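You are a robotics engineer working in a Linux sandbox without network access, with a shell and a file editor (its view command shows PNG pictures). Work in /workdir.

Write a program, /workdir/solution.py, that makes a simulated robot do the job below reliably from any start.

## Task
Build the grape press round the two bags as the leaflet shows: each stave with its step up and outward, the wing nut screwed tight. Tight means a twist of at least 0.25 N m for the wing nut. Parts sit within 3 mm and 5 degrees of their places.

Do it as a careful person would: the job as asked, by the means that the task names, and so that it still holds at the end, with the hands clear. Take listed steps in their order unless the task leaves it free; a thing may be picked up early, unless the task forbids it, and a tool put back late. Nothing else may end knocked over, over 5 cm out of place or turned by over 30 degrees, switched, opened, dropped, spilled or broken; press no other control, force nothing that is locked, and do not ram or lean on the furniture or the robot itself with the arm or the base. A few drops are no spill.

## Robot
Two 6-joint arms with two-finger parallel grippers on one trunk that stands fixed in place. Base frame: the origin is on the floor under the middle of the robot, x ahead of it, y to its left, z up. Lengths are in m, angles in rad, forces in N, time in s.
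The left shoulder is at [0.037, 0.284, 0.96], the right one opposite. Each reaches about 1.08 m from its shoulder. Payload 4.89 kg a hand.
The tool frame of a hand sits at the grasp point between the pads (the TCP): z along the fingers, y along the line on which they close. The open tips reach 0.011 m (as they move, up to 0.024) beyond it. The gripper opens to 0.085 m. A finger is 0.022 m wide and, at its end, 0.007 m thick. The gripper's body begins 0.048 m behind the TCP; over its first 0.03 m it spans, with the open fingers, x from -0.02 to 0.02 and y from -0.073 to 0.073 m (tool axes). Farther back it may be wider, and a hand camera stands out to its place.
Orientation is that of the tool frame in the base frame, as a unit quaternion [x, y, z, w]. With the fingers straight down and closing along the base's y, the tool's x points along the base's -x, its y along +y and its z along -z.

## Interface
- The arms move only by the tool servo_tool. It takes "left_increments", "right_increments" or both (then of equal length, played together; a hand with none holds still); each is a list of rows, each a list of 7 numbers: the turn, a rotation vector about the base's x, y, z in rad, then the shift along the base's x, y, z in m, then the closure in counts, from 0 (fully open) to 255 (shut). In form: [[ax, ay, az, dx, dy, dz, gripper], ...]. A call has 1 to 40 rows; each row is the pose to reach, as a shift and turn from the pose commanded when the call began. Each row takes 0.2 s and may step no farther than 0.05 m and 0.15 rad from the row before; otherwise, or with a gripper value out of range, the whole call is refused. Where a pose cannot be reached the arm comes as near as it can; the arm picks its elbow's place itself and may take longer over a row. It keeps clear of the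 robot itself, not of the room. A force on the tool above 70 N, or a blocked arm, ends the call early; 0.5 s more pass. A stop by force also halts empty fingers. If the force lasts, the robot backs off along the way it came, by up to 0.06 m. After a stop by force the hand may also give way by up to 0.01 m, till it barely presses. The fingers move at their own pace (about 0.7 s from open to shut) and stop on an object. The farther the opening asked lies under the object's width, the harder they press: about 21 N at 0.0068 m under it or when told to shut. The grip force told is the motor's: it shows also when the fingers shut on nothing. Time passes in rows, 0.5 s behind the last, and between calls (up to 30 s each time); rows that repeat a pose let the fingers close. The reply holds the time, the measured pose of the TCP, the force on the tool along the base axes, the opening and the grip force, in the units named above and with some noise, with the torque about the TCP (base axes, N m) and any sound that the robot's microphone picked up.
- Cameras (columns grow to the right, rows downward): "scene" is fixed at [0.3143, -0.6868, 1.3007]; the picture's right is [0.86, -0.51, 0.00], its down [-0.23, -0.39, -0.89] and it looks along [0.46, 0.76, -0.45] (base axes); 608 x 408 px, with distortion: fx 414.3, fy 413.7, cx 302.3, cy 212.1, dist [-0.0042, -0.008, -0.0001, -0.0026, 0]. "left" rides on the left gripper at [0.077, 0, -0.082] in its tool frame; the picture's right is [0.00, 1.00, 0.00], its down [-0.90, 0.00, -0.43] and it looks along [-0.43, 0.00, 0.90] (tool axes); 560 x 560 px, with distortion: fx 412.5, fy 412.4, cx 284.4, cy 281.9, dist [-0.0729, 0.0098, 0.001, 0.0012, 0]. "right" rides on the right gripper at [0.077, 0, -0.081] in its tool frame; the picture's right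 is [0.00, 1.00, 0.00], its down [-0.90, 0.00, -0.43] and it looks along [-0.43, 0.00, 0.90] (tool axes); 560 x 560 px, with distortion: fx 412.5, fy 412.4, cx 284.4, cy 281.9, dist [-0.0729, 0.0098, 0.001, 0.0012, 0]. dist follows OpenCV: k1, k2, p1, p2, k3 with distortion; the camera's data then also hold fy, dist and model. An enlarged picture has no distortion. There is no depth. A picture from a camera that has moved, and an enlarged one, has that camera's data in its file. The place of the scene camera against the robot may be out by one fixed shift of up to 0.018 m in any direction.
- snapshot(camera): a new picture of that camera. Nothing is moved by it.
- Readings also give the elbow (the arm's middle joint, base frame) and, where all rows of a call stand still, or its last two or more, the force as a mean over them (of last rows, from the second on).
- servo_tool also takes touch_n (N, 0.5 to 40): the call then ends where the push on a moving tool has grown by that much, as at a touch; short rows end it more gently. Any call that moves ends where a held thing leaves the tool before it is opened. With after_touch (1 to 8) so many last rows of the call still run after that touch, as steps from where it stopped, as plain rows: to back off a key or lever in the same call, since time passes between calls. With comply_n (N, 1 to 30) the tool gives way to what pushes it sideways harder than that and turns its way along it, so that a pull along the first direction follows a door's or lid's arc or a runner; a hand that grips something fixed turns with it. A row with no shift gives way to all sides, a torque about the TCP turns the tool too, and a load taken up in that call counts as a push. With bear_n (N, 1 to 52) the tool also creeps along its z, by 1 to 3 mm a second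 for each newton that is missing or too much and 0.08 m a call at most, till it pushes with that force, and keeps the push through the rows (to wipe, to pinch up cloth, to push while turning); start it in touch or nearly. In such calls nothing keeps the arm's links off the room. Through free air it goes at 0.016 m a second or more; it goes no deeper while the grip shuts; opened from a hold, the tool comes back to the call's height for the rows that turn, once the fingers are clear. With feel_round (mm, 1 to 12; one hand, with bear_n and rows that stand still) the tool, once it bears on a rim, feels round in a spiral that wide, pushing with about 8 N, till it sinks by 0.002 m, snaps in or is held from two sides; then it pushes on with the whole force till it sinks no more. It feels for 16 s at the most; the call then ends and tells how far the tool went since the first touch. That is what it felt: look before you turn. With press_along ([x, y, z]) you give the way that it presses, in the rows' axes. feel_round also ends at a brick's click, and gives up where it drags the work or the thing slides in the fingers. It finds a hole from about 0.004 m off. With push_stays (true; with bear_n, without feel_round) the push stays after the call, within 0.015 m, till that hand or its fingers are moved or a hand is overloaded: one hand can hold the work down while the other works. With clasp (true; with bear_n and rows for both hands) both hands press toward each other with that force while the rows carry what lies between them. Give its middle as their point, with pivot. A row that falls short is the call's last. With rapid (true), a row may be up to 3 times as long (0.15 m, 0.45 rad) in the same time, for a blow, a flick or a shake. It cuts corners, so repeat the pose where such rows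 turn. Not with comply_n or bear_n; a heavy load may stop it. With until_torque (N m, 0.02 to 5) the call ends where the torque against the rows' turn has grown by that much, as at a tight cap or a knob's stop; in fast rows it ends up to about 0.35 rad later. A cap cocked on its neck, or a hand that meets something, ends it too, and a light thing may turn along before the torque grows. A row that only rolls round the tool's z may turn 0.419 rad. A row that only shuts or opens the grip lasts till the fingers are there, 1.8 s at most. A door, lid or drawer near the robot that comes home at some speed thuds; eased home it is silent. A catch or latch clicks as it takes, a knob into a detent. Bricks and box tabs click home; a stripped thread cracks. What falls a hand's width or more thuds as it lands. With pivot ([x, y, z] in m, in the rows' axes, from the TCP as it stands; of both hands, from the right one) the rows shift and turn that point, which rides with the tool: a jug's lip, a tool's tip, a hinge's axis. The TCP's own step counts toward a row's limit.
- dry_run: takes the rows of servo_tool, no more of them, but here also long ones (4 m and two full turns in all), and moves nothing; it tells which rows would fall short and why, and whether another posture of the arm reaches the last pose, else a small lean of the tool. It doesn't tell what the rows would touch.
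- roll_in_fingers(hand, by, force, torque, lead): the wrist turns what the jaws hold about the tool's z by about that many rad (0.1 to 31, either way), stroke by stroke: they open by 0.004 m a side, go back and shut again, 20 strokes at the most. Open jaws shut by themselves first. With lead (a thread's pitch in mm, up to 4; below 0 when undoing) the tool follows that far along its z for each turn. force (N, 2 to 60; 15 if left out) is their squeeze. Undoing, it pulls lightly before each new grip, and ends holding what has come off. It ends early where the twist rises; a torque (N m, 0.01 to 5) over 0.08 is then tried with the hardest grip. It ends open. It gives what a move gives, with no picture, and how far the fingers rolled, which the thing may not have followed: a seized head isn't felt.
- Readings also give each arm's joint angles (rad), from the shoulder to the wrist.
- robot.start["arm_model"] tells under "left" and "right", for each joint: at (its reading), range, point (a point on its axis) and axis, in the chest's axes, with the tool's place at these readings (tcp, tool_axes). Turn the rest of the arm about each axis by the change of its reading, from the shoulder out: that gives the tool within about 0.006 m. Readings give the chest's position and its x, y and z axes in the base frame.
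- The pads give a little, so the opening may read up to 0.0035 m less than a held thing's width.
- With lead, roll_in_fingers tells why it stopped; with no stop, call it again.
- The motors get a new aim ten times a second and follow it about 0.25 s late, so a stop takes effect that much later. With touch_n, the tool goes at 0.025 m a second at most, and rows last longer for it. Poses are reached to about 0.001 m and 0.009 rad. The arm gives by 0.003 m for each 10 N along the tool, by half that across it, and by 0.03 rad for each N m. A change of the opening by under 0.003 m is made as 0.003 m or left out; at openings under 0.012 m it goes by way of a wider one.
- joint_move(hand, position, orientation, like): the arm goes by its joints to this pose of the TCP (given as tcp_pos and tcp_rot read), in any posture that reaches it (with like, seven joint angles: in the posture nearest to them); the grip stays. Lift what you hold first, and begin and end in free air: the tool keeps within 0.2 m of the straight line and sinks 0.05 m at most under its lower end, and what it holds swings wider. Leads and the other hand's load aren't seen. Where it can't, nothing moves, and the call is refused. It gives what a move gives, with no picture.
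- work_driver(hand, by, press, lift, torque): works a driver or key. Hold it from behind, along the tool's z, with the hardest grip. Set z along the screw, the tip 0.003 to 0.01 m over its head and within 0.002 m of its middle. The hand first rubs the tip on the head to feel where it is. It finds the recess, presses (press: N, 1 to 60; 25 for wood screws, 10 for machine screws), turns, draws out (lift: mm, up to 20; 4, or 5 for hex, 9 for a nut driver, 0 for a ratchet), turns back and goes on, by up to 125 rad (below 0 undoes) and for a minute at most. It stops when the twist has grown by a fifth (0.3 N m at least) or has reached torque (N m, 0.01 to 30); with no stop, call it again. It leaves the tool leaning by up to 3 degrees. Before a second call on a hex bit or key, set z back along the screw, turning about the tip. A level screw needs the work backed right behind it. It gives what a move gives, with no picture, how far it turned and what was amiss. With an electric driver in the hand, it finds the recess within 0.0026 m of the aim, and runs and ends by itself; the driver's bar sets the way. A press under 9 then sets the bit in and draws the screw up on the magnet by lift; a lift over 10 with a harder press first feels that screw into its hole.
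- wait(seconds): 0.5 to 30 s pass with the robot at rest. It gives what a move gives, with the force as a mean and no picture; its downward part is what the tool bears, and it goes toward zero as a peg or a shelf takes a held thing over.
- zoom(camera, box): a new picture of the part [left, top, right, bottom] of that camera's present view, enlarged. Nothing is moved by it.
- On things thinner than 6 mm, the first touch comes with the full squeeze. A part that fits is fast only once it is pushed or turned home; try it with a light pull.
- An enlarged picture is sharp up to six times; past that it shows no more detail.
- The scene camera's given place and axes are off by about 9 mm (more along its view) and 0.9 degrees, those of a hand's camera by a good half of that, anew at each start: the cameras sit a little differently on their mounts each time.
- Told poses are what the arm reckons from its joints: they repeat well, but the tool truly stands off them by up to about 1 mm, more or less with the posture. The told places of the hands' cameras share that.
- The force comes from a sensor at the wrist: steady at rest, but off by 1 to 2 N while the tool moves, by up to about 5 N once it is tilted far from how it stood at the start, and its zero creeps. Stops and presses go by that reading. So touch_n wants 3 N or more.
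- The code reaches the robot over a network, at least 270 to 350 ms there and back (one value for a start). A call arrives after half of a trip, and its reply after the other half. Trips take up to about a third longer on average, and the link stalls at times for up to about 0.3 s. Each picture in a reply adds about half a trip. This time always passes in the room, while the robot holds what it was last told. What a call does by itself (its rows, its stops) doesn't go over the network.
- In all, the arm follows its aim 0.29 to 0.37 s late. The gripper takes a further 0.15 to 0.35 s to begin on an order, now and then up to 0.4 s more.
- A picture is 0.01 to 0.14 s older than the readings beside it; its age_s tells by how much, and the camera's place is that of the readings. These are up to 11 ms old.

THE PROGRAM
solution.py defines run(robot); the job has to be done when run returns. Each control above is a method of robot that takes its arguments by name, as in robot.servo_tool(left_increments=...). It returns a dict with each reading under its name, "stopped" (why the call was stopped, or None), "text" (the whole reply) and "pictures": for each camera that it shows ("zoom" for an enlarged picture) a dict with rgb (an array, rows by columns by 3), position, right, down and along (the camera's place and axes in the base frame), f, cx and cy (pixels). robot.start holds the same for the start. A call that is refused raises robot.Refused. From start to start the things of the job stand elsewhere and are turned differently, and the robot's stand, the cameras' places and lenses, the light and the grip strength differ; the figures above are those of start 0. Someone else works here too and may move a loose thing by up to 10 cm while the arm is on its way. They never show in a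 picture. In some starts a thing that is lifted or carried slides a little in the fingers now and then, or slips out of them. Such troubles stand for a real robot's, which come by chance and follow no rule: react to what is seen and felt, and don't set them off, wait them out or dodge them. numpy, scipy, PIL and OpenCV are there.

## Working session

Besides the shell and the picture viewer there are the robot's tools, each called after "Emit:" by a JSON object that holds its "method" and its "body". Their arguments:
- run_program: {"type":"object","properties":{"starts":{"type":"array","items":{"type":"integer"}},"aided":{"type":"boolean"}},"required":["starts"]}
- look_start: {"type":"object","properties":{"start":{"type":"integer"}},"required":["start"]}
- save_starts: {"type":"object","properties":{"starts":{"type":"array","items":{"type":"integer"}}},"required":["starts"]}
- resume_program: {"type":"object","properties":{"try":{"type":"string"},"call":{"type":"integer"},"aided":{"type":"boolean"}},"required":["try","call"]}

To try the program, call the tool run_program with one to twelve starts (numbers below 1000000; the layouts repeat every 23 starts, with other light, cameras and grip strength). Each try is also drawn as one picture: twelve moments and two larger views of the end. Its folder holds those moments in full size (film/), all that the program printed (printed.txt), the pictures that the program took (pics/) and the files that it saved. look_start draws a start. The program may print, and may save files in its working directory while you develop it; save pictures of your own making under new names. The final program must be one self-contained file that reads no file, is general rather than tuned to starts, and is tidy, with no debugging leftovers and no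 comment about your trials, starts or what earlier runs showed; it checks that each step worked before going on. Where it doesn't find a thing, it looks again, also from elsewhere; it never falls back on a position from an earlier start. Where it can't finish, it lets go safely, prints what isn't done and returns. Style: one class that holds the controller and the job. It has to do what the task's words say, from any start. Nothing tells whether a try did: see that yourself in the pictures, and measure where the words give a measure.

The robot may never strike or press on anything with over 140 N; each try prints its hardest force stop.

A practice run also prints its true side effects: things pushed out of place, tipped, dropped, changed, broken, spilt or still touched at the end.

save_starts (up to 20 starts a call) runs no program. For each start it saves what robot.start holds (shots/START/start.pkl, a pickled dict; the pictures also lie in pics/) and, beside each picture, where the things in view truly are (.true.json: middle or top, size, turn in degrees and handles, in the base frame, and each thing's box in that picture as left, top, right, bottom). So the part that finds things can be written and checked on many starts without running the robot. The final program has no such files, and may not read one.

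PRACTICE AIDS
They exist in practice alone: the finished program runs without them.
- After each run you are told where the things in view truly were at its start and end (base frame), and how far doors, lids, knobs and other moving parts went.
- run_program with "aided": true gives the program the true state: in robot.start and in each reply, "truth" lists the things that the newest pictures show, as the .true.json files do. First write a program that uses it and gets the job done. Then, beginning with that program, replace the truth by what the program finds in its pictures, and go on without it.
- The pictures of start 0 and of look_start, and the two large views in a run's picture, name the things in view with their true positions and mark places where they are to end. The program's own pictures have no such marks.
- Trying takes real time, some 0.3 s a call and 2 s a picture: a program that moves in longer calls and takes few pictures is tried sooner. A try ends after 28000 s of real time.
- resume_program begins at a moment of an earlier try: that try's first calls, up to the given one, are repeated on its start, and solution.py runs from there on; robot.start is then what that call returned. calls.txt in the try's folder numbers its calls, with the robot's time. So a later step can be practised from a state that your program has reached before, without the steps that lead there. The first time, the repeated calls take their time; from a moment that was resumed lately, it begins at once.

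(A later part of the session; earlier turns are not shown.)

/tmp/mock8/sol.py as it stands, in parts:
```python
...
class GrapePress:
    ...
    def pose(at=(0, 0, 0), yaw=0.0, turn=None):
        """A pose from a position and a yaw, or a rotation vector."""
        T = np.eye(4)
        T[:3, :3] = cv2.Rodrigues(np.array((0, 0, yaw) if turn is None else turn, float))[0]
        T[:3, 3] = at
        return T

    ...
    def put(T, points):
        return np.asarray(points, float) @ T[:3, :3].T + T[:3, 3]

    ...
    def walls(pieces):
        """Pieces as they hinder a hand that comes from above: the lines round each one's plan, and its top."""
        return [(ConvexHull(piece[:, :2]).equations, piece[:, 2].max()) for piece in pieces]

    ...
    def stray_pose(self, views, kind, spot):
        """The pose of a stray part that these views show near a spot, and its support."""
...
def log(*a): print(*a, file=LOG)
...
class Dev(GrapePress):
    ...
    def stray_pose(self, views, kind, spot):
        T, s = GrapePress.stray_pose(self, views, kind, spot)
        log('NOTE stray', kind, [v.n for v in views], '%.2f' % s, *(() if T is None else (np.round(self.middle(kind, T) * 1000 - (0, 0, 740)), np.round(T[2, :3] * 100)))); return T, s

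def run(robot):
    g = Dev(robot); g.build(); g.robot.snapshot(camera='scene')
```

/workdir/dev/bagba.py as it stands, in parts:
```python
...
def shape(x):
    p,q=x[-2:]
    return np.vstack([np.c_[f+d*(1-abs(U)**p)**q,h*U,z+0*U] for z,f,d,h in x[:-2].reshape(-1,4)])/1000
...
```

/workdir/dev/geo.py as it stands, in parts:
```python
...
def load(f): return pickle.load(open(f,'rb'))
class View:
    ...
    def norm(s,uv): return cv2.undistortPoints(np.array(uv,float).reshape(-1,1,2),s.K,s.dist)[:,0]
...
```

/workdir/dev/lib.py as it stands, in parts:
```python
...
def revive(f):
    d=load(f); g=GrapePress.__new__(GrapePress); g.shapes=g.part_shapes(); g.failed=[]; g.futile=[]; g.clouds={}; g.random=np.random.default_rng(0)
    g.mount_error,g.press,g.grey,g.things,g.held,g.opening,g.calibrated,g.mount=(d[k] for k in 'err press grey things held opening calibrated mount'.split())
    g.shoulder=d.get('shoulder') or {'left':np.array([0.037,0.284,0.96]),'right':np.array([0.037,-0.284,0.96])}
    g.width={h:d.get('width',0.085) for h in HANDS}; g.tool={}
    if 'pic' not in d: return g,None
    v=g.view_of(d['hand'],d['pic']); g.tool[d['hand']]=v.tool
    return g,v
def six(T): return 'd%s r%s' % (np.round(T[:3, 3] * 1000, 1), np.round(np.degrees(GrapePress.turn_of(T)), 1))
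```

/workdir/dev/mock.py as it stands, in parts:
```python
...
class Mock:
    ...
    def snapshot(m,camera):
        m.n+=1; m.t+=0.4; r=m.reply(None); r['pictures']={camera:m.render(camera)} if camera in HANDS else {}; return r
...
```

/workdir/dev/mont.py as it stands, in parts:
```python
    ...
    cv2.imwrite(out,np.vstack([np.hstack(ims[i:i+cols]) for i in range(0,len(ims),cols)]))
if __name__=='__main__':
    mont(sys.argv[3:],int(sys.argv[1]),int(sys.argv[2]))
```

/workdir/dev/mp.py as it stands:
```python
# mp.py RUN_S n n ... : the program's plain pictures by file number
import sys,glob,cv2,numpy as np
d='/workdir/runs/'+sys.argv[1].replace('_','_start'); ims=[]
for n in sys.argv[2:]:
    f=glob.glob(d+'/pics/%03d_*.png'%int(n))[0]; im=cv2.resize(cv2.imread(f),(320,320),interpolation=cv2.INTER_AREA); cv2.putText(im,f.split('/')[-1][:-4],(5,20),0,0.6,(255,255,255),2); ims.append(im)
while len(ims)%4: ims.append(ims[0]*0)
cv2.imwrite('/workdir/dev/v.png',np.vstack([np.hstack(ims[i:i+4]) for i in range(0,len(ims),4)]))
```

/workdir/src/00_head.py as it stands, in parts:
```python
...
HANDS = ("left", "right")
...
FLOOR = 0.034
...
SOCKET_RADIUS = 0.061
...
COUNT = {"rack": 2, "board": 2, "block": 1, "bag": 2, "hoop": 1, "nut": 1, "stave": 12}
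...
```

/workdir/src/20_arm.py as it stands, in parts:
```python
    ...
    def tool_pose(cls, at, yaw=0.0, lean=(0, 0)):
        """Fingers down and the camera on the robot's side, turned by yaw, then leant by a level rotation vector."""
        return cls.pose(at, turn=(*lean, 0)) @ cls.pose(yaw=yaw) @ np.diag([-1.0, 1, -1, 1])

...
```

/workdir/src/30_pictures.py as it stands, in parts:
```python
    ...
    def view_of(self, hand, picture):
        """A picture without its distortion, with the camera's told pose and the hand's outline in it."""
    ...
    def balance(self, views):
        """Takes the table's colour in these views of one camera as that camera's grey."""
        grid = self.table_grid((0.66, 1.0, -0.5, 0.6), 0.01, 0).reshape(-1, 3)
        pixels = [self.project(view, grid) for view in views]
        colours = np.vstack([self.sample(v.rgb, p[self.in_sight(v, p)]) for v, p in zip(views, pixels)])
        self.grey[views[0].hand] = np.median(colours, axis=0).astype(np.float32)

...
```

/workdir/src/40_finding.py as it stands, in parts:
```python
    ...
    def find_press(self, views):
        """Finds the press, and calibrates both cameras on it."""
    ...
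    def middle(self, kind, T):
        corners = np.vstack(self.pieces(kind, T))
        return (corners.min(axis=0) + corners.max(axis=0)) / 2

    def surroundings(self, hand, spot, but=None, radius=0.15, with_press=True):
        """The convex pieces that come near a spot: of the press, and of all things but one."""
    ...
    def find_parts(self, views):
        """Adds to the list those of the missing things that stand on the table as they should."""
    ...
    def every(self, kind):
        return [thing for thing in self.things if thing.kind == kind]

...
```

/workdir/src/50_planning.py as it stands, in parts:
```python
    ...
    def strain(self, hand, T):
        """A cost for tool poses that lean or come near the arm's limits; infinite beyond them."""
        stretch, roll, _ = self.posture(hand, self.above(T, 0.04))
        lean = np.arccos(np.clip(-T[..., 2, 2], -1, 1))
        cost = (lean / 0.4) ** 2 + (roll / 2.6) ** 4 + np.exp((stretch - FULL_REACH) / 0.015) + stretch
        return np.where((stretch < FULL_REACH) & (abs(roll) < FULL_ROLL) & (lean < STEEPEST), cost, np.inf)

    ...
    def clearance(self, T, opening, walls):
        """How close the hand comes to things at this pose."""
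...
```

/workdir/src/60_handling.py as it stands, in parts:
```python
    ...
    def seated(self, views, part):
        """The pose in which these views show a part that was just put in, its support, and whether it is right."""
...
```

View /workdir/dev/v.png

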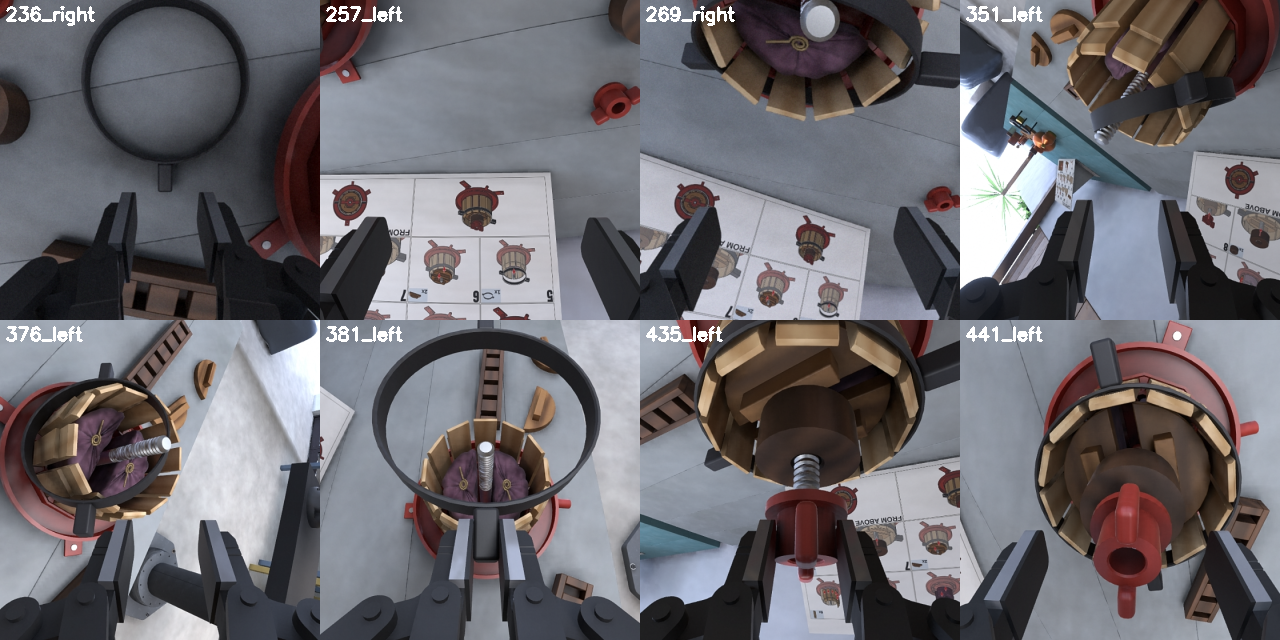

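```bash
cd /workdir/dev; sed -n '194,205p' ../runs/022_start21/calls.txt | tr '\n' ';'; echo; sed -n '300,312p;384,400p' ../runs/022_start21/calls.txt | tr '\n' ';'; echo; python3 - <<'E'
import glob,json
for f in sorted(glob.glob('/workdir/runs/022_start129/pics/*.json'))[:75]:
    d=json.load(open(f)); print(f.split('/')[-1][:5],[round(x*100) for x in d['position']],end='; ')
E
```

```text
194 480.7 s servo_tool;195 481.0 s snapshot;196 487.2 s servo_tool;197 487.6 s snapshot;198 492.4 s servo_tool;199 493.9 s servo_tool;200 496.4 s servo_tool;201 501.6 s servo_tool;202 505.0 s servo_tool;203 508.4 s servo_tool;204 510.4 s servo_tool;205 510.8 s snapshot;
300 814.6 s snapshot;301 848.5 s servo_tool;302 852.3 s servo_tool;303 852.6 s snapshot;304 858.0 s servo_tool;305 859.6 s servo_tool;306 862.9 s servo_tool;307 866.6 s servo_tool;308 868.7 s servo_tool;309 869.0 s snapshot;310 869.5 s snapshot;311 872.1 s servo_tool;312 872.4 s snapshot;384 1064.4 s snapshot;385 1067.3 s servo_tool;386 1070.0 s servo_tool;387 1072.4 s servo_tool;388 1075.5 s servo_tool;389 1075.9 s snapshot;390 1078.3 s servo_tool;391 1080.1 s servo_tool;392 1081.2 s servo_tool;393 1081.6 s snapshot;394 1083.8 s servo_tool;395 1086.2 s servo_tool;396 1087.4 s servo_tool;397 1087.8 s snapshot;398 1090.2 s servo_tool;399 1092.2 s servo_tool;400 1093.3 s servo_tool;
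000_l [45, 20, 123]; 000_r [44, -23, 123]; 000_s [10, 72, 125]; 005_l [65, 52, 121]; 006_r [65, -42, 121]; 009_l [65, 20, 121]; 010_r [65, -11, 121]; 014_r [73, 23, 109]; 016_r [69, 12, 103]; 019_r [81, 6, 106]; 023_l [75, 6, 108]; 026_l [70, 18, 104]; 028_l [83, 24, 105]; 032_r [85, -22, 91]; 036_l [65, 52, 121]; 037_r [65, -42, 121]; 040_l [65, 20, 121]; 041_r [65, -11, 121]; 045_r [91, -23, 90]; 052_r [81, 2, 106]; 055_r [82, 3, 91]; 059_r [82, 2, 92]; 062_r [71, -19, 94]; 068_r [63, -8, 109]; 079_l [64, -4, 94]; 085_l [72, 11, 111]; 090_l [76, 11, 95]; 093_l [76, 11, 97]; 096_l [71, 1, 98]; 102_l [71, 9, 112]; 104_l [71, 9, 99]; 108_l [71, 9, 100]; 110_l [71, -2, 99]; 116_l [75, 6, 112]; 119_l [75, 6, 99]; 122_l [75, 6, 100]; 124_l [71, -6, 99]; 130_l [80, 5, 112]; 133_l [80, 5, 99]; 136_l [80, 5, 100]; 138_l [68, 38, 99]; 144_l [87, 23, 112]; 147_l [85, 23, 99]; 150_l [85, 23, 100]; 152_l [69, 42, 99]; 158_l [82, 24, 112]; 160_l [80, 25, 99]; 164_l [80, 25, 100]; 166_l [69, 45, 99]; 172_l [77, 25, 112]; 174_l [75, 24, 99]; 177_l [75, 24, 100]; 179_l [70, 49, 98]; 188_l [65, 52, 121]; 190_r [65, -42, 121]; 192_l [65, 20, 121]; 193_r [65, -11, 121]; 196_l [84, 62, 104]; 198_l [63, 57, 104]; 200_l [74, 46, 104]; 202_l [70, 32, 104]; 205_l [90, 38, 104]; 208_l [91, 33, 104]; 210_l [69, 35, 104]; 212_l [76, 21, 104]; 215_l [67, 10, 104]; 217_l [88, 8, 104]; 225_l [65, 52, 121]; 226_r [65, -42, 121]; 228_l [65, 20, 121]; 229_r [65, -11, 121]; 233_l [89, 33, 104]; 235_l [68, 35, 104]; 237_l [74, 22, 104]; 239_l [65, 10, 104]; 
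```

View /workdir/runs/022_start129/film.png

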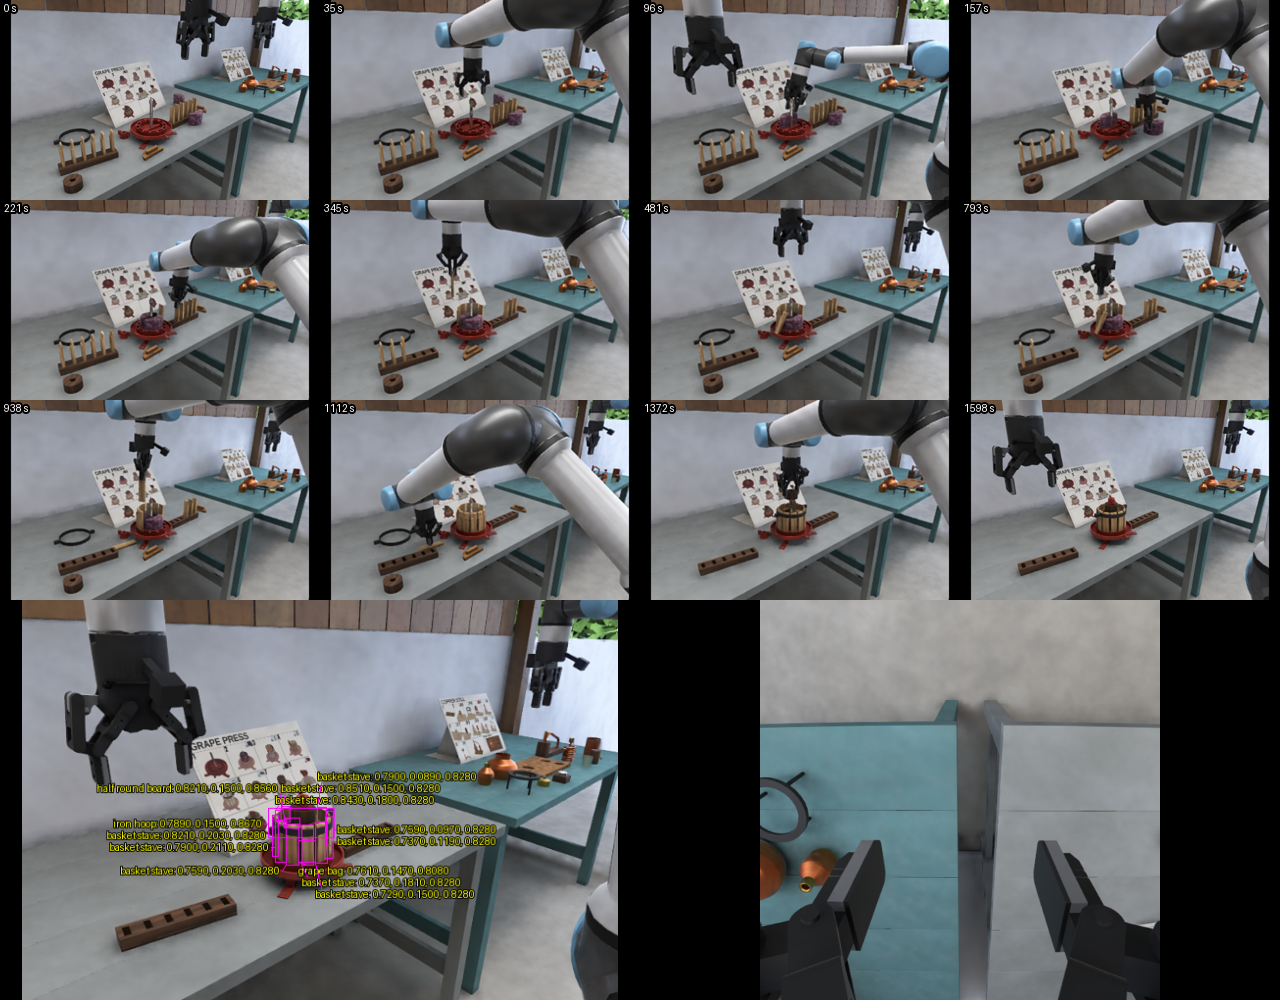

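```bash
cd /workdir; for d in runs/021_start*; do echo "== ${d##*start}"; awk '/^TAKE/{k=$3} k=="bag" && (/^TAKE|held|press v|seated/)' $d/log.txt | sed -e 's/ \+/ /g' -e 's/cost [0-9.]* //' -e 's/ to d.*//' -e 's/origin.*support//' -e 's/r\[.*\]//' | tr '\n' ' ' | sed -e 's/TAKE/\n/g' | cut -c1-210; echo; done | grep -v '^$'; ls runs/01[89]*/log.txt 2>/dev/null | wc -l
```

```text
== 115
 #22 bag [899. 27.] left bite [29. 24. 40.] lean 23 slant -0  held v29 d[-0.1 0.7 0.5]   0.84  press v31 d[-0.1 -0.5 0. ]   seated 0.92 d[-0.5 0.2 0.1]  True 
 #34 bag [ 906. -113.] right bite [29. 24. 40.] lean 10 slant -0 
 #44 bag [947. -61.] right bite [29. 24. 40.] lean 10 slant -0  held v52 d[-0.6 0.3 0.4]   0.85  press v54 d[-0.5 -0.2 -0. ]   seated 0.96 d[ 0.5 0.6 -0.2]  True 
== 116
 #22 bag [ 830. -105.] right bite [ 29. -24. 40.] lean 10 slant -0  held v30 d[ 0.4 -0.5 0.3]   0.84  press v32 d[ 0.2 -0. -0. ]   seated 0.94 d[-0. -0. 0.]  True 
 #35 bag [ 916. -358.] right bite [29. 24. 48.] lean 7 slant -0  held v42 d[-1.6 -0.3 0.2]   0.88  press v44 d[-0.1 0.1 -0. ]   seated 0.96 d[0.6 0.8 0.1]  True 
== 117
 #22 bag [ 856. -391.] right bite [ 29. -24. 40.] lean 10 slant 0  held v30 d[-0. 0.2 0.3]   0.81  press v32 d[ 0.1 -0.3 -0. ]   seated 0.95 d[-0.4 0.1 -0.1]  True 
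 #35 bag [981. 23.] right bite [29. 24. 48.] lean 23 slant -0  held v42 d[-0.4 -0.3 0.1]   0.81  press v44 d[-0. 0.6 0. ]   seated 0.95 d[-0.3 0.2 -0. ]  True 
== 118
 #22 bag [822. -22.] left bite [ 29. -24. 40.] lean 10 slant -0  held v29 d[ 0.1 -0.1 0.6]   0.91  press v31 d[-0.1 0.6 -0. ]   seated 0.95 d[-0.6 -1.1 0.1]  True 
 #34 bag [1032. -269.] right bite [29. 24. 40.] lean 10 slant -0  held v42 d[-1.5 0.2 0. ]   0.90  press v44 d[-0.3 0.8 0. ]   seated 0.94 d[ 0.3 1.2 -0.1]  True 
== 119
 #22 bag [ 906. -165.] right bite [ 29. -22. 40.] lean 10 slant 0  held v30 d[0.1 0. 0.7]   0.85  press v32 d[0.1 0.5 0. ]   seated 0.93 d[ 0.6 -1.4 0.1]  True 
 #35 bag [ 849. -348.] right bite [29. 24. 48.] lean 7 slant -0  held v42 d[-1.2 -0.2 0.1]   0.90  press v44 d[ 0.2 0.3 -0. ]   seated 0.97 d[0.6 0.9 0. ]  True 
== 120
 #22 bag [ 950. -126.] right bite [ 29. -24. 40.] lean 14 slant 0  held v30 d[-0.6 -0.3 0.2]   0.76  press v32 d[0.4 0.5 0. ]   seated 0.91 d[ 0.1 -1. 0.2]  True 
 #35 bag [938. 25.] left bite [29. 24. 40.] lean 28 slant -0  held v43 d[-0.3 -0.3 0.7]   0.81  press v46 d[0.1 0.4 0. ]   seated 0.95 d[-1. 0. 0.1]  True 
== 121
 #22 bag [626. -96.] right bite [ 29. -24. 40.] lean 10 slant -0  held v30 d[ 0.2 -0.5 0.3]   0.88  press v32 d[ 0.2 -0. -0. ]   seated 0.95 d[0.2 0.2 0.1]  True 
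 #35 bag [ 961. -109.] left bite [ 29. -24. 48.] lean 34 slant -0  #42 109.3s l {'rapid': True} z281.9 miss [144.6 -60.1 0.5] [ 0.1 -0.9 19.4] F [0.5 1. 0.8] T [ -6. 6. -11.] w0.0 stopped in row 6 (left hand): 
 #50 bag [967. -89.] left bite [ 29. -24. 48.] lean 28 slant 0  held v58 d[0.4 0.4 0.2]   0.81  press v60 d[-0.2 -1. 0. ]   held v64 d[-1.4 -0.3 0.1]   0.75  press v66 d[-0.1 -0.8 0. ]   held v70 d[-0.8 -0.1 -0
 #88 bag [ 710. -230.] right bite [ 29. -22. 40.] lean 10 slant 0  held v96 d[-0.5 -0.3 -0.1]   0.84  held v98 d[-0.2 -0.1 -0.1]   0.89 
 #102 bag [ 709. -229.] right bite [ 29. -22. 40.] lean 10 slant 0  held v109 d[0. 0.7 1. ]   0.81  press v112 d[-0.2 0.5 -0. ]   seated 0.94 d[-0.6 2. -0.3]  True 
== 122
 #22 bag [ 906. -404.] right bite [ 29. -24. 48.] lean 7 slant 0  held v30 d[-0. -0.3 -0.1]   0.76  press v32 d[ 0. 0.3 -0. ]   seated 0.93 d[-0.6 0.1 0. ]  True 
 #35 bag [ 979. -214.] right bite [29. 24. 48.] lean 7 slant -0  held v42 d[-1. 0.3 0.3]   0.92  press v44 d[ 0.1 0. -0. ]   seated 0.95 d[ 0.5 1. -0.1]  True 
== 123
 #22 bag [1016. -400.] right bite [29. 0. 40.] lean 14 slant -0  held v30 d[-0.6 0.8 0.2]   0.80 
 #34 bag [ 740. -290.] right bite [ 29. -24. 40.] lean 10 slant 0  held v41 d[0.1 0.4 0.3]   0.86  press v43 d[ 0.4 -0.4 0. ]   seated 0.95 d[-0.3 -0.1 -0.1]  True 
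 #46 bag [1031. -63.] right bite [29. 22. 56.] lean 42 slant -14  held v53 d[ 0. 1.3 -1.9]   0.80  held v55 d[ 0.4 0.2 -0.5]   0.82  #56 145.7s r {'touch_n': 6} z180.5 miss [ -0.1 -0.8 103.7] [ 0.5 0.1 -0.3] F 
 #64 bag [ 751. -277.] right bite [29. 22. 40.] lean 10 slant -0  held v72 d[-0.9 0.5 -0.3]   0.85  press v74 d[-0.1 0.1 0. ]   seated 0.94 d[ 0.5 0.6 -0.1]  True 
== 132
 #22 bag [912. -67.] right bite [ 29. -24. 40.] lean 10 slant 0  held v30 d[-0.6 0.7 -0.2]   0.84  press v32 d[0.1 0.2 0. ]   seated 0.92 d[ 0.2 -0.8 0.2]  True 
 #35 bag [ 765. -409.] right bite [29. 24. 40.] lean 10 slant 0  held v42 d[-0.1 0.1 -0.1]   0.77  press v45 d[-0.4 -0.1 0. ]   seated 0.90 d[-0.7 -0.2 0.1]  True 
== 133
 #22 bag [ 819. -347.] right bite [ 29. -22. 40.] lean 10 slant -0  held v30 d[-0.1 0.4 0.8]   0.82  press v32 d[-0.1 0.1 0. ]   seated 0.91 d[-0.3 -0.8 0.4]  True 
 #35 bag [976. 124.] left bite [ 29. -24. 48.] lean 10 slant 0  held v43 d[-0.2 1. 0.3]   0.85  press v45 d[-0.1 0. -0. ]   seated 0.97 d[ 0.2 -0.2 0.2]  True 
== 134
 #22 bag [922. -37.] right bite [ 29. -24. 40.] lean 10 slant -0  held v31 d[ 0.2 -0. 0.9]   0.84  press v33 d[-0.3 -0.6 -0. ]   seated 0.94 d[-0.3 -0.2 -0. ]  True 
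 #36 bag [1043. -273.] right bite [29. 0. 40.] lean 14 slant 14  held v43 d[ 0.1 -0.1 -0.3]   0.84 
 #47 bag [ 694. -219.] right bite [29. 24. 48.] lean 7 slant 0 
 #56 bag [ 691. -151.] right bite [29. 24. 48.] lean 7 slant -0  held v64 d[0.5 0.1 0.2]   0.83  press v67 d[-0.3 -0.3 -0. ]   seated 0.92 d[-0.4 -0. 0.1]  True 
0
```

```bash
cd /workdir/dev; cat > rp.py <<'E'
# rp.py : rebuilds the calibration of a try without logs from its pictures
from lib import *
def pics(run):
    out={}
    for f in sorted(glob.glob('/workdir/runs/%s/pics/*.json'%run.replace('_','_start'))):
        n,c=os.path.basename(f)[:-5].split('_')[:2]
        if c in HANDS and '.' not in c:
            p={k:(np.array(v) if isinstance(v,list) else v) for k,v in json.load(open(f)).items()}; p['file']=f[:-5]+'.png'; out[int(n),c]=p
    return out
def rebuild(run):
    g,_=revive(sorted(glob.glob('/workdir/runs/021_start117/s*.pkl'))[0]); g.things=[]; g.calibrated=set(); g.mount_error={h:np.eye(4) for h in HANDS}; g.press={}
    P=pics(run); keys=list(P)
    def view(k,w=0.085):
        k=k if isinstance(k,tuple) else next(q for q in keys if q[0]==k)
        g.width[k[1]]=w; return g.view_of(k[1],dict(P[k],rgb=cv2.imread(P[k]['file'])[...,::-1].copy()))
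    views=[view(k) for k in keys[:6]]
    for h in HANDS: g.balance([v for v in views if v.hand==h])
    todo=iter(keys[6:]); g.go=lambda *a: True; g.look=lambda h: view(next(todo))
    assert g.find_press(views); return g,view
if __name__=='__main__':
    g,view=rebuild('022_129')
    def sd(ns,w=0.085):
        vs=[view(n,w) for n in ns]; bag=Record(kind='bag',pose=g.press[vs[0].hand]@g.pose((0,0,FLOOR),np.pi)@g.pose((0.0006,0,0)))
        T,s,ok=g.seated(vs,bag); M=g.pose(g.middle('bag',np.eye(4))); print(ns,six(inv(bag.pose@M)@T@M),round(s,2),ok)
    g.things=[Record(kind='bag',pose=g.press['left']@g.pose((0,0,FLOOR)))]
    sd([93],0.05)
    for n in (108,122,136,150,164,177): sd([n],0.013)
E
OMP_NUM_THREADS=1 python3 rp.py; cd ..; python3 - <<'E'
import re,glob,numpy as np,collections
D=collections.defaultdict(list)
for f in glob.glob('runs/021_start*/log.txt'):
    for l in open(f):
        if l.startswith('TAKE'): k=l.split()[2]
        m=re.match(r'  seated (\S+) d\[(.*?)\] r\[(.*?)\]',l)
        if m: d=np.array(m[2].split(),float); D[k].append((np.hypot(*d[:2]),d[2],np.linalg.norm(d),np.linalg.norm(np.array(m[3].split(),float))))
for k,v in D.items():
    v=np.array(v); print(k,len(v),'level',np.sort(v[:,0])[-4:].round(1),'z',v[:,1].min(),v[:,1].max(),'all',v[:,2].max().round(1),'angle',np.sort(v[:,3])[-3:].round(1))
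E
```

```text
[93] d[-0.2  0.6  0.2] r[-0.1  0.8  0.5] 0.92 True
[108] d[ 0.4  0.4 -0.3] r[-0.3  0.5 -0. ] 0.91 True
[122] d[0.4 0.8 0. ] r[-0.4  0.2 -0.4] 0.96 True
[136] d[ 0.2  0.6 -0.2] r[-0.5  0.5  0.8] 0.94 True
[150] d[ 0.5  0.2 -0.1] r[-0.2  0.2 -0.6] 0.9 True
[164] d[ 0.5  0.2 -0.2] r[-0.2  0.3  0.2] 0.94 True
[177] d[0.6 0.2 0.1] r[-0.6  0.2  0.4] 0.96 True
bag 24 level [1.2 1.3 1.5 2.1] z -0.3 0.4 all 2.1 angle [1.1 1.1 2.1]
stave 144 level [0.9 0.9 0.9 0.9] z -0.4 0.2 all 1.0 angle [1.1 1.3 1.7]
hoop 12 level [1.1 1.2 1.5 1.6] z -1.5 0.2 all 1.9 angle [1.4 1.5 1.6]
board 24 level [0.9 0.9 1.2 1.2] z -1.9 -0.9 all 1.9 angle [1.6 2.4 2.5]
block 12 level [0.5 0.6 0.7 0.7] z -0.7 -0.1 all 0.9 angle [0.8 0.9 0.9]
```

```bash
cd /workdir/dev; cat > /tmp/b.py <<'E'
from rp import *
g,view=rebuild('022_129'); P=pics('022_129')
M=g.pose(g.middle('bag',np.eye(4)))
out=[]
for (n,h),p in P.items():
    if n<177 or n>520: continue
    pos=p['position']
    if norm(pos[:2]-(0.79,0.15))>0.16 or pos[2]>1.1: out.append('%d%s(%d,%d,%d)'%(n,h[0],*(pos*100))); continue
    v=view((n,h),0.013)
    g.things=[Record(kind='bag',pose=g.press[h]@g.pose((0,0,FLOOR)))]+[Record(kind='stave',pose=g.press[h]@g.pose(yaw=(k-3)*np.pi/6)@g.pose((SOCKET_RADIUS,0,FLOOR))) for k in range(7 if n<400 else 12)]
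    bag=Record(kind='bag',pose=g.press[h]@g.pose((0,0,FLOOR),np.pi)@g.pose((0.0006,0,0)))
    T,s,ok=g.seated([v],bag); d=(inv(bag.pose@M)@T@M)[:3,3]*1000
    out.append('%d%s[%.1f %.1f s%.1f]'%(n,h[0],d[0],d[1],s))
print(' '.join(out))
E
OMP_NUM_THREADS=1 PYTHONPATH=.:$PYTHONPATH python3 /tmp/b.py
```

```text
177l[0.6 0.2 s1.0] 179l(69,48,98) 188l(65,52,121) 190r(65,-42,121) 192l(65,20,121) 193r(65,-11,121) 196l(83,62,103) 198l(62,56,103) 200l(73,46,103) 202l(69,32,103) 205l(90,37,103) 208l(90,32,103) 210l(69,34,103) 212l[0.5 0.1 s0.9] 215l[0.5 0.2 s1.0] 217l[0.4 0.0 s0.9] 225l(65,51,121) 226r(65,-41,121) 228l(65,20,121) 229r(65,-11,121) 233l(89,32,103) 235l(67,35,103) 237l[0.7 1.4 s0.9] 239l[0.3 1.8 s1.0] 241l[0.5 1.2 s0.8] 249l(65,51,121) 250r(65,-41,121) 252l(65,19,121) 253r(65,-10,121) 257l(89,32,103) 259l(67,35,103) 261l[0.6 2.2 s0.9] 263l[0.2 2.4 s1.0] 265l[0.4 1.8 s0.9] 273l(65,51,121) 274r(65,-41,121) 276l(65,19,121) 277r(65,-10,121) 280l(89,32,103) 283l(67,34,103) 285l[0.2 2.4 s0.9] 287l[-0.1 2.4 s0.9] 289l[0.2 2.0 s0.9] 297l(65,51,121) 298r(65,-41,121) 300l(65,20,121) 301r(65,-11,121) 304l(89,32,103) 306l(67,35,103) 308l[0.2 2.3 s0.9] 310l[-0.2 2.6 s0.9] 313l[-0.1 2.1 s0.8] 321l(65,51,121) 322r(65,-42,121) 324l(65,19,121) 325r(65,-10,121) 328l(89,33,103) 330l(67,35,103) 332l[-0.7 2.5 s0.9] 334l[-0.9 2.9 s0.9] 336l[-0.5 2.1 s0.8] 345l(65,51,121) 346r(65,-42,121) 348l(65,19,121) 349r(65,-10,121) 352l(89,32,103) 354l(67,34,103) 356l[-0.7 2.6 s1.0] 358l[-1.1 3.1 s1.0] 361l[-0.6 2.3 s0.9] 364l(88,42,103) 366l(66,41,103) 368l[-0.1 1.2 s1.0] 370l[-0.7 2.8 s1.0] 372l[-0.6 2.5 s1.0] 375l(70,52,97) 380l(72,22,112) 382l[-0.2 2.0 s0.9] 385l[-0.4 2.4 s0.9] 387l(71,55,98) 393l(68,18,112) 395l[-0.5 2.0 s0.8] 398l[-0.3 2.1 s0.8] 400l(71,-9,98) 405l(78,25,112) 407l[-1.0 2.5 s1.0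] 412l(78,25,112) 414l[-0.9 2.4 s1.0] 417l[-1.0 2.6 s1.0] 420r(72,-12,98) 425r(72,21,113) 427r[-0.6 1.9 s0.9] 430r[-0.9 3.1 s0.9] 433r(72,-16,99) 438r(64,18,113) 441r[-0.5 1.0 s0.7] 444r[-1.0 2.4 s0.9] 454l(65,52,121) 455r(65,-41,121) 457l(65,19,121) 458r(65,-10,121) 461l(88,42,103) 463l(66,41,103) 465l[-0.2 1.0 s1.0] 467l[-0.6 2.1 s0.9] 469l[-0.4 2.5 s0.8] 472l(90,47,103) 474l(69,46,103) 476l(77,34,103) 479l[-0.6 1.2 s0.8] 481l[0.0 0.0 s0.0] 483l(82,37,94) 488l(60,30,101) 494l[0.0 0.0 s0.0] 499l(68,14,112) 502l[-0.5 1.2 s0.7] 505l[-0.9 2.2 s0.8] 507l(98,42,92) 512l[-0.8 2.4 s0.9] 514l[-0.4 0.9 s0.7] 517l[-0.7 1.4 s0.7] 519l(59,23,92)
```

```bash
cd /workdir/dev; rm -f v.png; python3 mp.py 022_129 212 217 237 261 308 332 368 382; sed -n '150,200p' ../runs/022_start129/calls.txt | sed -e 's/ s servo_tool/m/' -e 's/ s snapshot/P/' | tr '\n' ';'
```

```text
150 376.9m;151 379.3m;152 382.1m;153 382.4P;154 382.8P;155 385.3m;156 385.6P;157 386.0P;158 390.2m;159 393.3m;160 393.6P;161 396.6m;162 396.9P;163 399.6m;164 399.8P;165 402.5m;166 402.8P;167 405.8m;168 406.1P;169 415.1m;170 417.2m;171 417.5P;172 420.5m;173 420.8P;174 423.4m;175 423.8P;176 426.4m;177 426.7P;178 429.8m;179 430.1P;180 454.6m;181 459.7m;182 464.6m;183 466.9m;184 470.3m;185 473.0m;186 473.3P;187 473.8P;188 476.3m;189 476.6P;190 477.0P;191 481.3m;192 484.4m;193 484.7P;194 487.7m;195 488.0P;196 490.6m;197 490.9P;198 493.6m;199 493.9P;200 496.9m;
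```

View /workdir/dev/v.png

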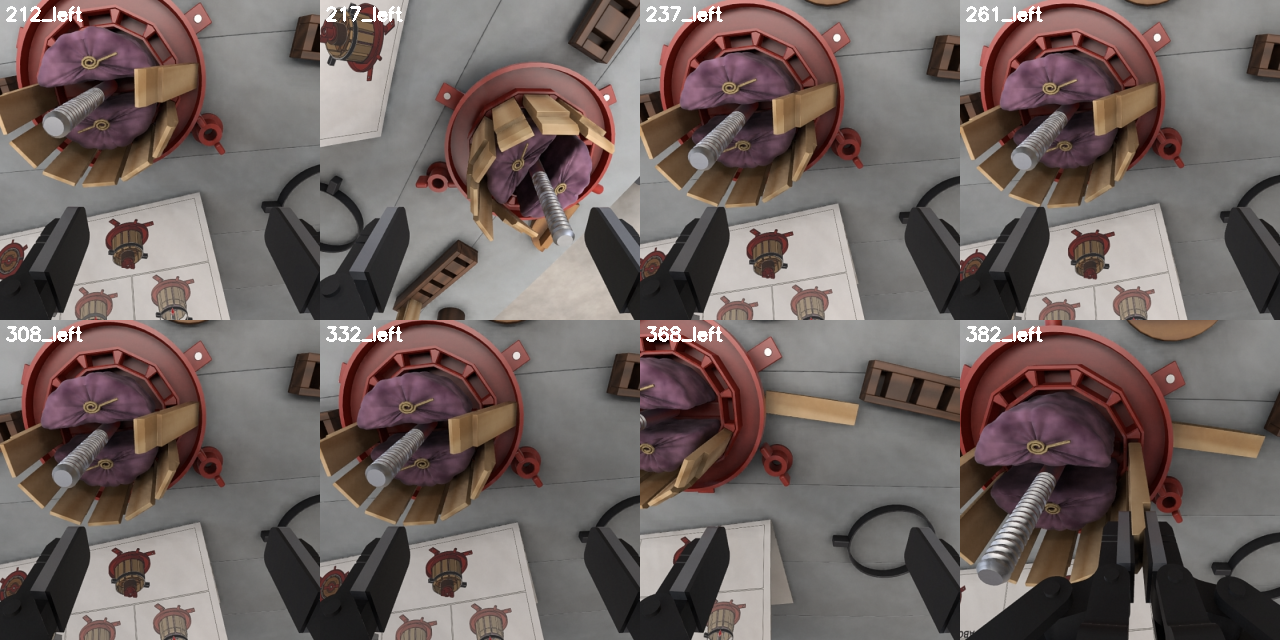

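```bash
cd /workdir/dev; cat > /tmp/c.py <<'E'
from rp import *
g,view=rebuild('022_129')
vs=[view(n) for n in (188,190,192,193)]
for h in HANDS: g.tool[h]=g.tool_pose((0.6,0.55 if h=='left' else -0.55,1.1))
pr=g.press['left']
g.things=[Record(kind='bag',pose=pr@g.pose((0,0,FLOOR),y),placed=True) for y in (0,np.pi)]+[Record(kind='stave',pose=pr@g.pose(yaw=(k-3)*np.pi/6)@g.pose((SOCKET_RADIUS,0,FLOOR)),placed=True) for k in range(6)]
g.find_parts(vs); print({k:len(g.every(k)) for k in COUNT})
T,s=g.stray_pose([view(n) for n in (208,210,212,215,217)],'stave',np.array([0.79,0.215,0.8]))
print(s,six(inv(pr)@T),(inv(pr)@T)[:3,:3].round(2), g.put(inv(pr)@T,(0,0,0.108)))
part=Record(kind='stave',pose=T,placed=False); g.things.append(part); g.held=dict.fromkeys(HANDS)
pickle.dump(dict(err=g.mount_error, press=g.press, grey=g.grey, things=g.things, held=g.held, opening=g.opening, calibrated=g.calibrated, mount=g.mount, shoulder=g.shoulder),open('/workdir/dev/lean129.pkl','wb'))
E
cat > /tmp/d.py <<'E'
from lib import *
g,_=revive('/workdir/dev/lean129.pkl'); part=g.things[-1]
holds=g.holds(part,True); print(len(holds))
near=g.walls(g.surroundings('left',part.pose[:3,3],radius=0.4)); beside=g.walls(g.surroundings('left',g.middle('stave',part.pose),part,0.08))
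import collections; D=collections.defaultdict(list)
for h in holds:
    T=part.pose@h.approach; st=min(g.strain(k,T) for k in HANDS)
    D[tuple(np.round(h.bite[:3,3]*1000)),h.width].append((g.clearance(T@h.before,h.width+0.012,near)*1000,g.clearance(T,h.width+0.012,beside)*1000,g.clearance(T,h.width,beside)*1000,st,np.degrees(np.arccos(-T[2,2]))))
for k,v in D.items():
    v=np.array(v); ok=v[np.isfinite(v[:,3])]
    print(np.array(k[0]),k[1],len(v),len(ok),ok[np.argmax(ok[:,:3].min(axis=1))].round(1) if len(ok) else '')
E
export OMP_NUM_THREADS=1 PYTHONPATH=.:$PYTHONPATH; python3 /tmp/c.py; python3 /tmp/d.py
```

```text
{'rack': 2, 'board': 2, 'block': 1, 'bag': 2, 'hoop': 1, 'nut': 1, 'stave': 11}
0.9596885363135734 d[-1.1 84.7 35.2] r[ 17.9 -20.1  81.2] [[ 0.12 -0.99 -0.05]
 [ 0.9   0.13 -0.41]
 [ 0.42  0.    0.91]] [-0.0066  0.04    0.1333]
336
[-2.  0. 94.] 0.006 42 34 [-3.6 -0.7 -0.   3.  28.1]
[-0.  0. 70.] 0.01 42 34 [-12.4  -8.1  -5.9   2.9  26.5]
[-0.  0. 54.] 0.01 42 32 [-12.4 -10.1  -9.9   3.3  33.2]
[-0.  0. 38.] 0.01 42 32 [-12.4 -12.1 -11.8   3.5  25. ]
[-0.  0. 70.] 0.025 42 42 [-4.4 -4.4 -3.3  0.8  0.2]
[-0.  0. 54.] 0.025 42 42 [-3.  -3.  -2.3  4.7 46. ]
[-0.  0. 38.] 0.025 42 42 [-2.5 -2.5  0.3  4.7 46. ]
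[-0.  0. 96.] 0.025 42 42 [-0.1 -0.1  2.2  0.8  0.2]
```

```bash
cd /workdir; cat > solution.py <<'E'
def run(robot):
    print(robot.start["stopped"])
    print(robot.start["text"][:900])
    robot.snapshot(camera="right")
    robot.snapshot(camera="scene")
E
```

```text
(no output)
```

Emit:
{"method": "resume_program", "body": {"try": "022_start21", "call": 201}}

```text
start 21: the program ran to its end; ended at 503 s after 2 calls; force stops 1, the hardest at 77 N; side effects: none; picture: runs/023_start21/film.png
truly, at the start (base frame, m): grape bag middle [0.946, -0.159, 0.774], turned -141.0 degrees; grape bag middle [0.952, -0.324, 0.774], turned 16.0 degrees; basket stave middle [0.796, 0.229, 0.8], turned 158.0 degrees; basket stave middle [0.783, 0.195, 0.8], turned 158.0 degrees; basket stave middle [0.77, 0.162, 0.8], turned 158.0 degrees; basket stave middle [0.756, 0.129, 0.8], turned 158.0 degrees; basket stave middle [0.743, 0.095, 0.8], turned 158.0 degrees; basket stave middle [0.73, 0.062, 0.8], turned 158.0 degrees; basket stave middle [0.835, -0.213, 0.8], turned -4.0 degrees; basket stave middle [0.832, -0.249, 0.8], turned -4.0 degrees; basket stave middle [0.83, -0.285, 0.8], turned -4.0 degrees; basket stave middle [0.827, -0.321, 0.8], turned -4.0 degrees; basket stave middle [0.825, -0.357, 0.8], turned -4.0 degrees; basket stave middle [0.822, -0.393, 0.8], turned -4.0 degrees; iron hoop middle [0.94, 0.111, 0.748], turned -10.0 degrees; half round board middle [0.737, -0.234, 0.754], turned 72.0 degrees
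truly, at the end (base frame, m): grape bag middle [0.87, -0.051, 0.808], turned -88.0 degrees; grape bag middle [0.811, -0.051, 0.808], turned 90.0 degrees; basket stave middle [0.787, -0.02, 0.828], turned -120.0 degrees; basket stave middle [0.809, 0.003, 0.828], turned -150.0 degrees; basket stave middle [0.84, 0.011, 0.828], turned -180.0 degrees; basket stave middle [0.87, 0.003, 0.828], turned 150.0 degrees; basket stave middle [0.893, -0.019, 0.828], turned 120.0 degrees; basket stave middle [0.839, -0.113, 0.828], turned 0.0 degrees; basket stave middle [0.87, -0.103, 0.828], turned 30.0 degrees; basket stave middle [0.893, -0.081, 0.828], turned 60.0 degrees; basket stave middle [0.901, -0.05, 0.828], turned 90.0 degrees; basket stave middle [0.779, -0.05, 0.828], turned -90.0 degrees; basket stave middle [0.787, -0.08, 0.828], turned -60.0 degrees; basket stave middle [0.809, -0.103, 0.828], turned -30.0 degrees; iron hoop middle [0.842, -0.074, 0.939], turned -81.0 degrees; half round board middle [0.737, -0.234, 0.754], turned 72.0 degrees
stopped in row 18 (right hand): the force on the tool passed its limit at 77 N (the readings are from after the stop); the commanded pose is now the measured one
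time_s: 501.6
left_tcp_pos: [0.6001, 0.5494, 1.1004]
left_tcp_rot: [-0.001, 1.0, -0.001, -0.001]
left_wrist_force: [0.4, 0.3, 0.0]
left_wrist_torque: [-0.07, 0.06, 0.0]
left_width: 0.0129
left_grip_force: 0.0
left_joint angles: [-0.478, 0.117, 0.0, 1.555, 1.67, 1.571, -0.476]
left_elbow: [0.1071, 0.4372, 1.3821]
right_tcp_pos: [0.8445, -0.0287, 1.0347]
right_tcp_rot: [0.044, 0.988, 0.137, 0.057]
right_wrist_force: [0.8, 3.6, 6.9]
right_wrist_torque: [0.39, 0.19, 0.04]
right_width: 0.0
right_grip_force: 21.0
right_joint angles: [0.246, 0.857, 0.0, 0.693, 1.742, 1.342, 0.356]
right_elbow: [0.3701, -0.335, 1.2379]
right joints allow a turn about the tool's z of: [2.618, -3.316]
chest position: [-0.0003, 0.0001, 0.9601]
chest axes: [[1.0, 0.0, 0.0002], [0.0, 1.0, -0.0001], [-0.0002, 0.0001, 1.0]]
stops so far: 1, the hardest at 77 N
stopped in row 18 (right hand): the force on the tool passe
```

```bash
cd /workdir; cp keep/final_022.py solution.py; ls runs/023_start21 runs/023_start21/pics runs/023_start21/film; diff -r src keep/src_022 && echo same; python3 - <<'E'
import cv2,glob,numpy as np
fs=sorted(glob.glob('/workdir/runs/023_start21/pics/*.png')); print(fs)
ims=[cv2.imread(f) for f in fs[-2:]]
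ims=[cv2.resize(i,(int(i.shape[1]*480/i.shape[0]),480)) for i in ims]
cv2.imwrite('/workdir/dev/v.png',np.hstack(ims))
E
```

```text
runs/023_start21:
calls.txt
film
film.png
pics
printed.txt
solution.py

runs/023_start21/film:
00_0s.png
01_27s.png
02_65s.png
03_85s.png
04_112s.png
05_147s.png
06_188s.png
07_240s.png
08_305s.png
09_360s.png
10_449s.png
11_503s.png

runs/023_start21/pics:
243_right.json
243_right.png
244_scene.json
244_scene.png
same
['/workdir/runs/023_start21/pics/243_right.png', '/workdir/runs/023_start21/pics/244_scene.png']
```

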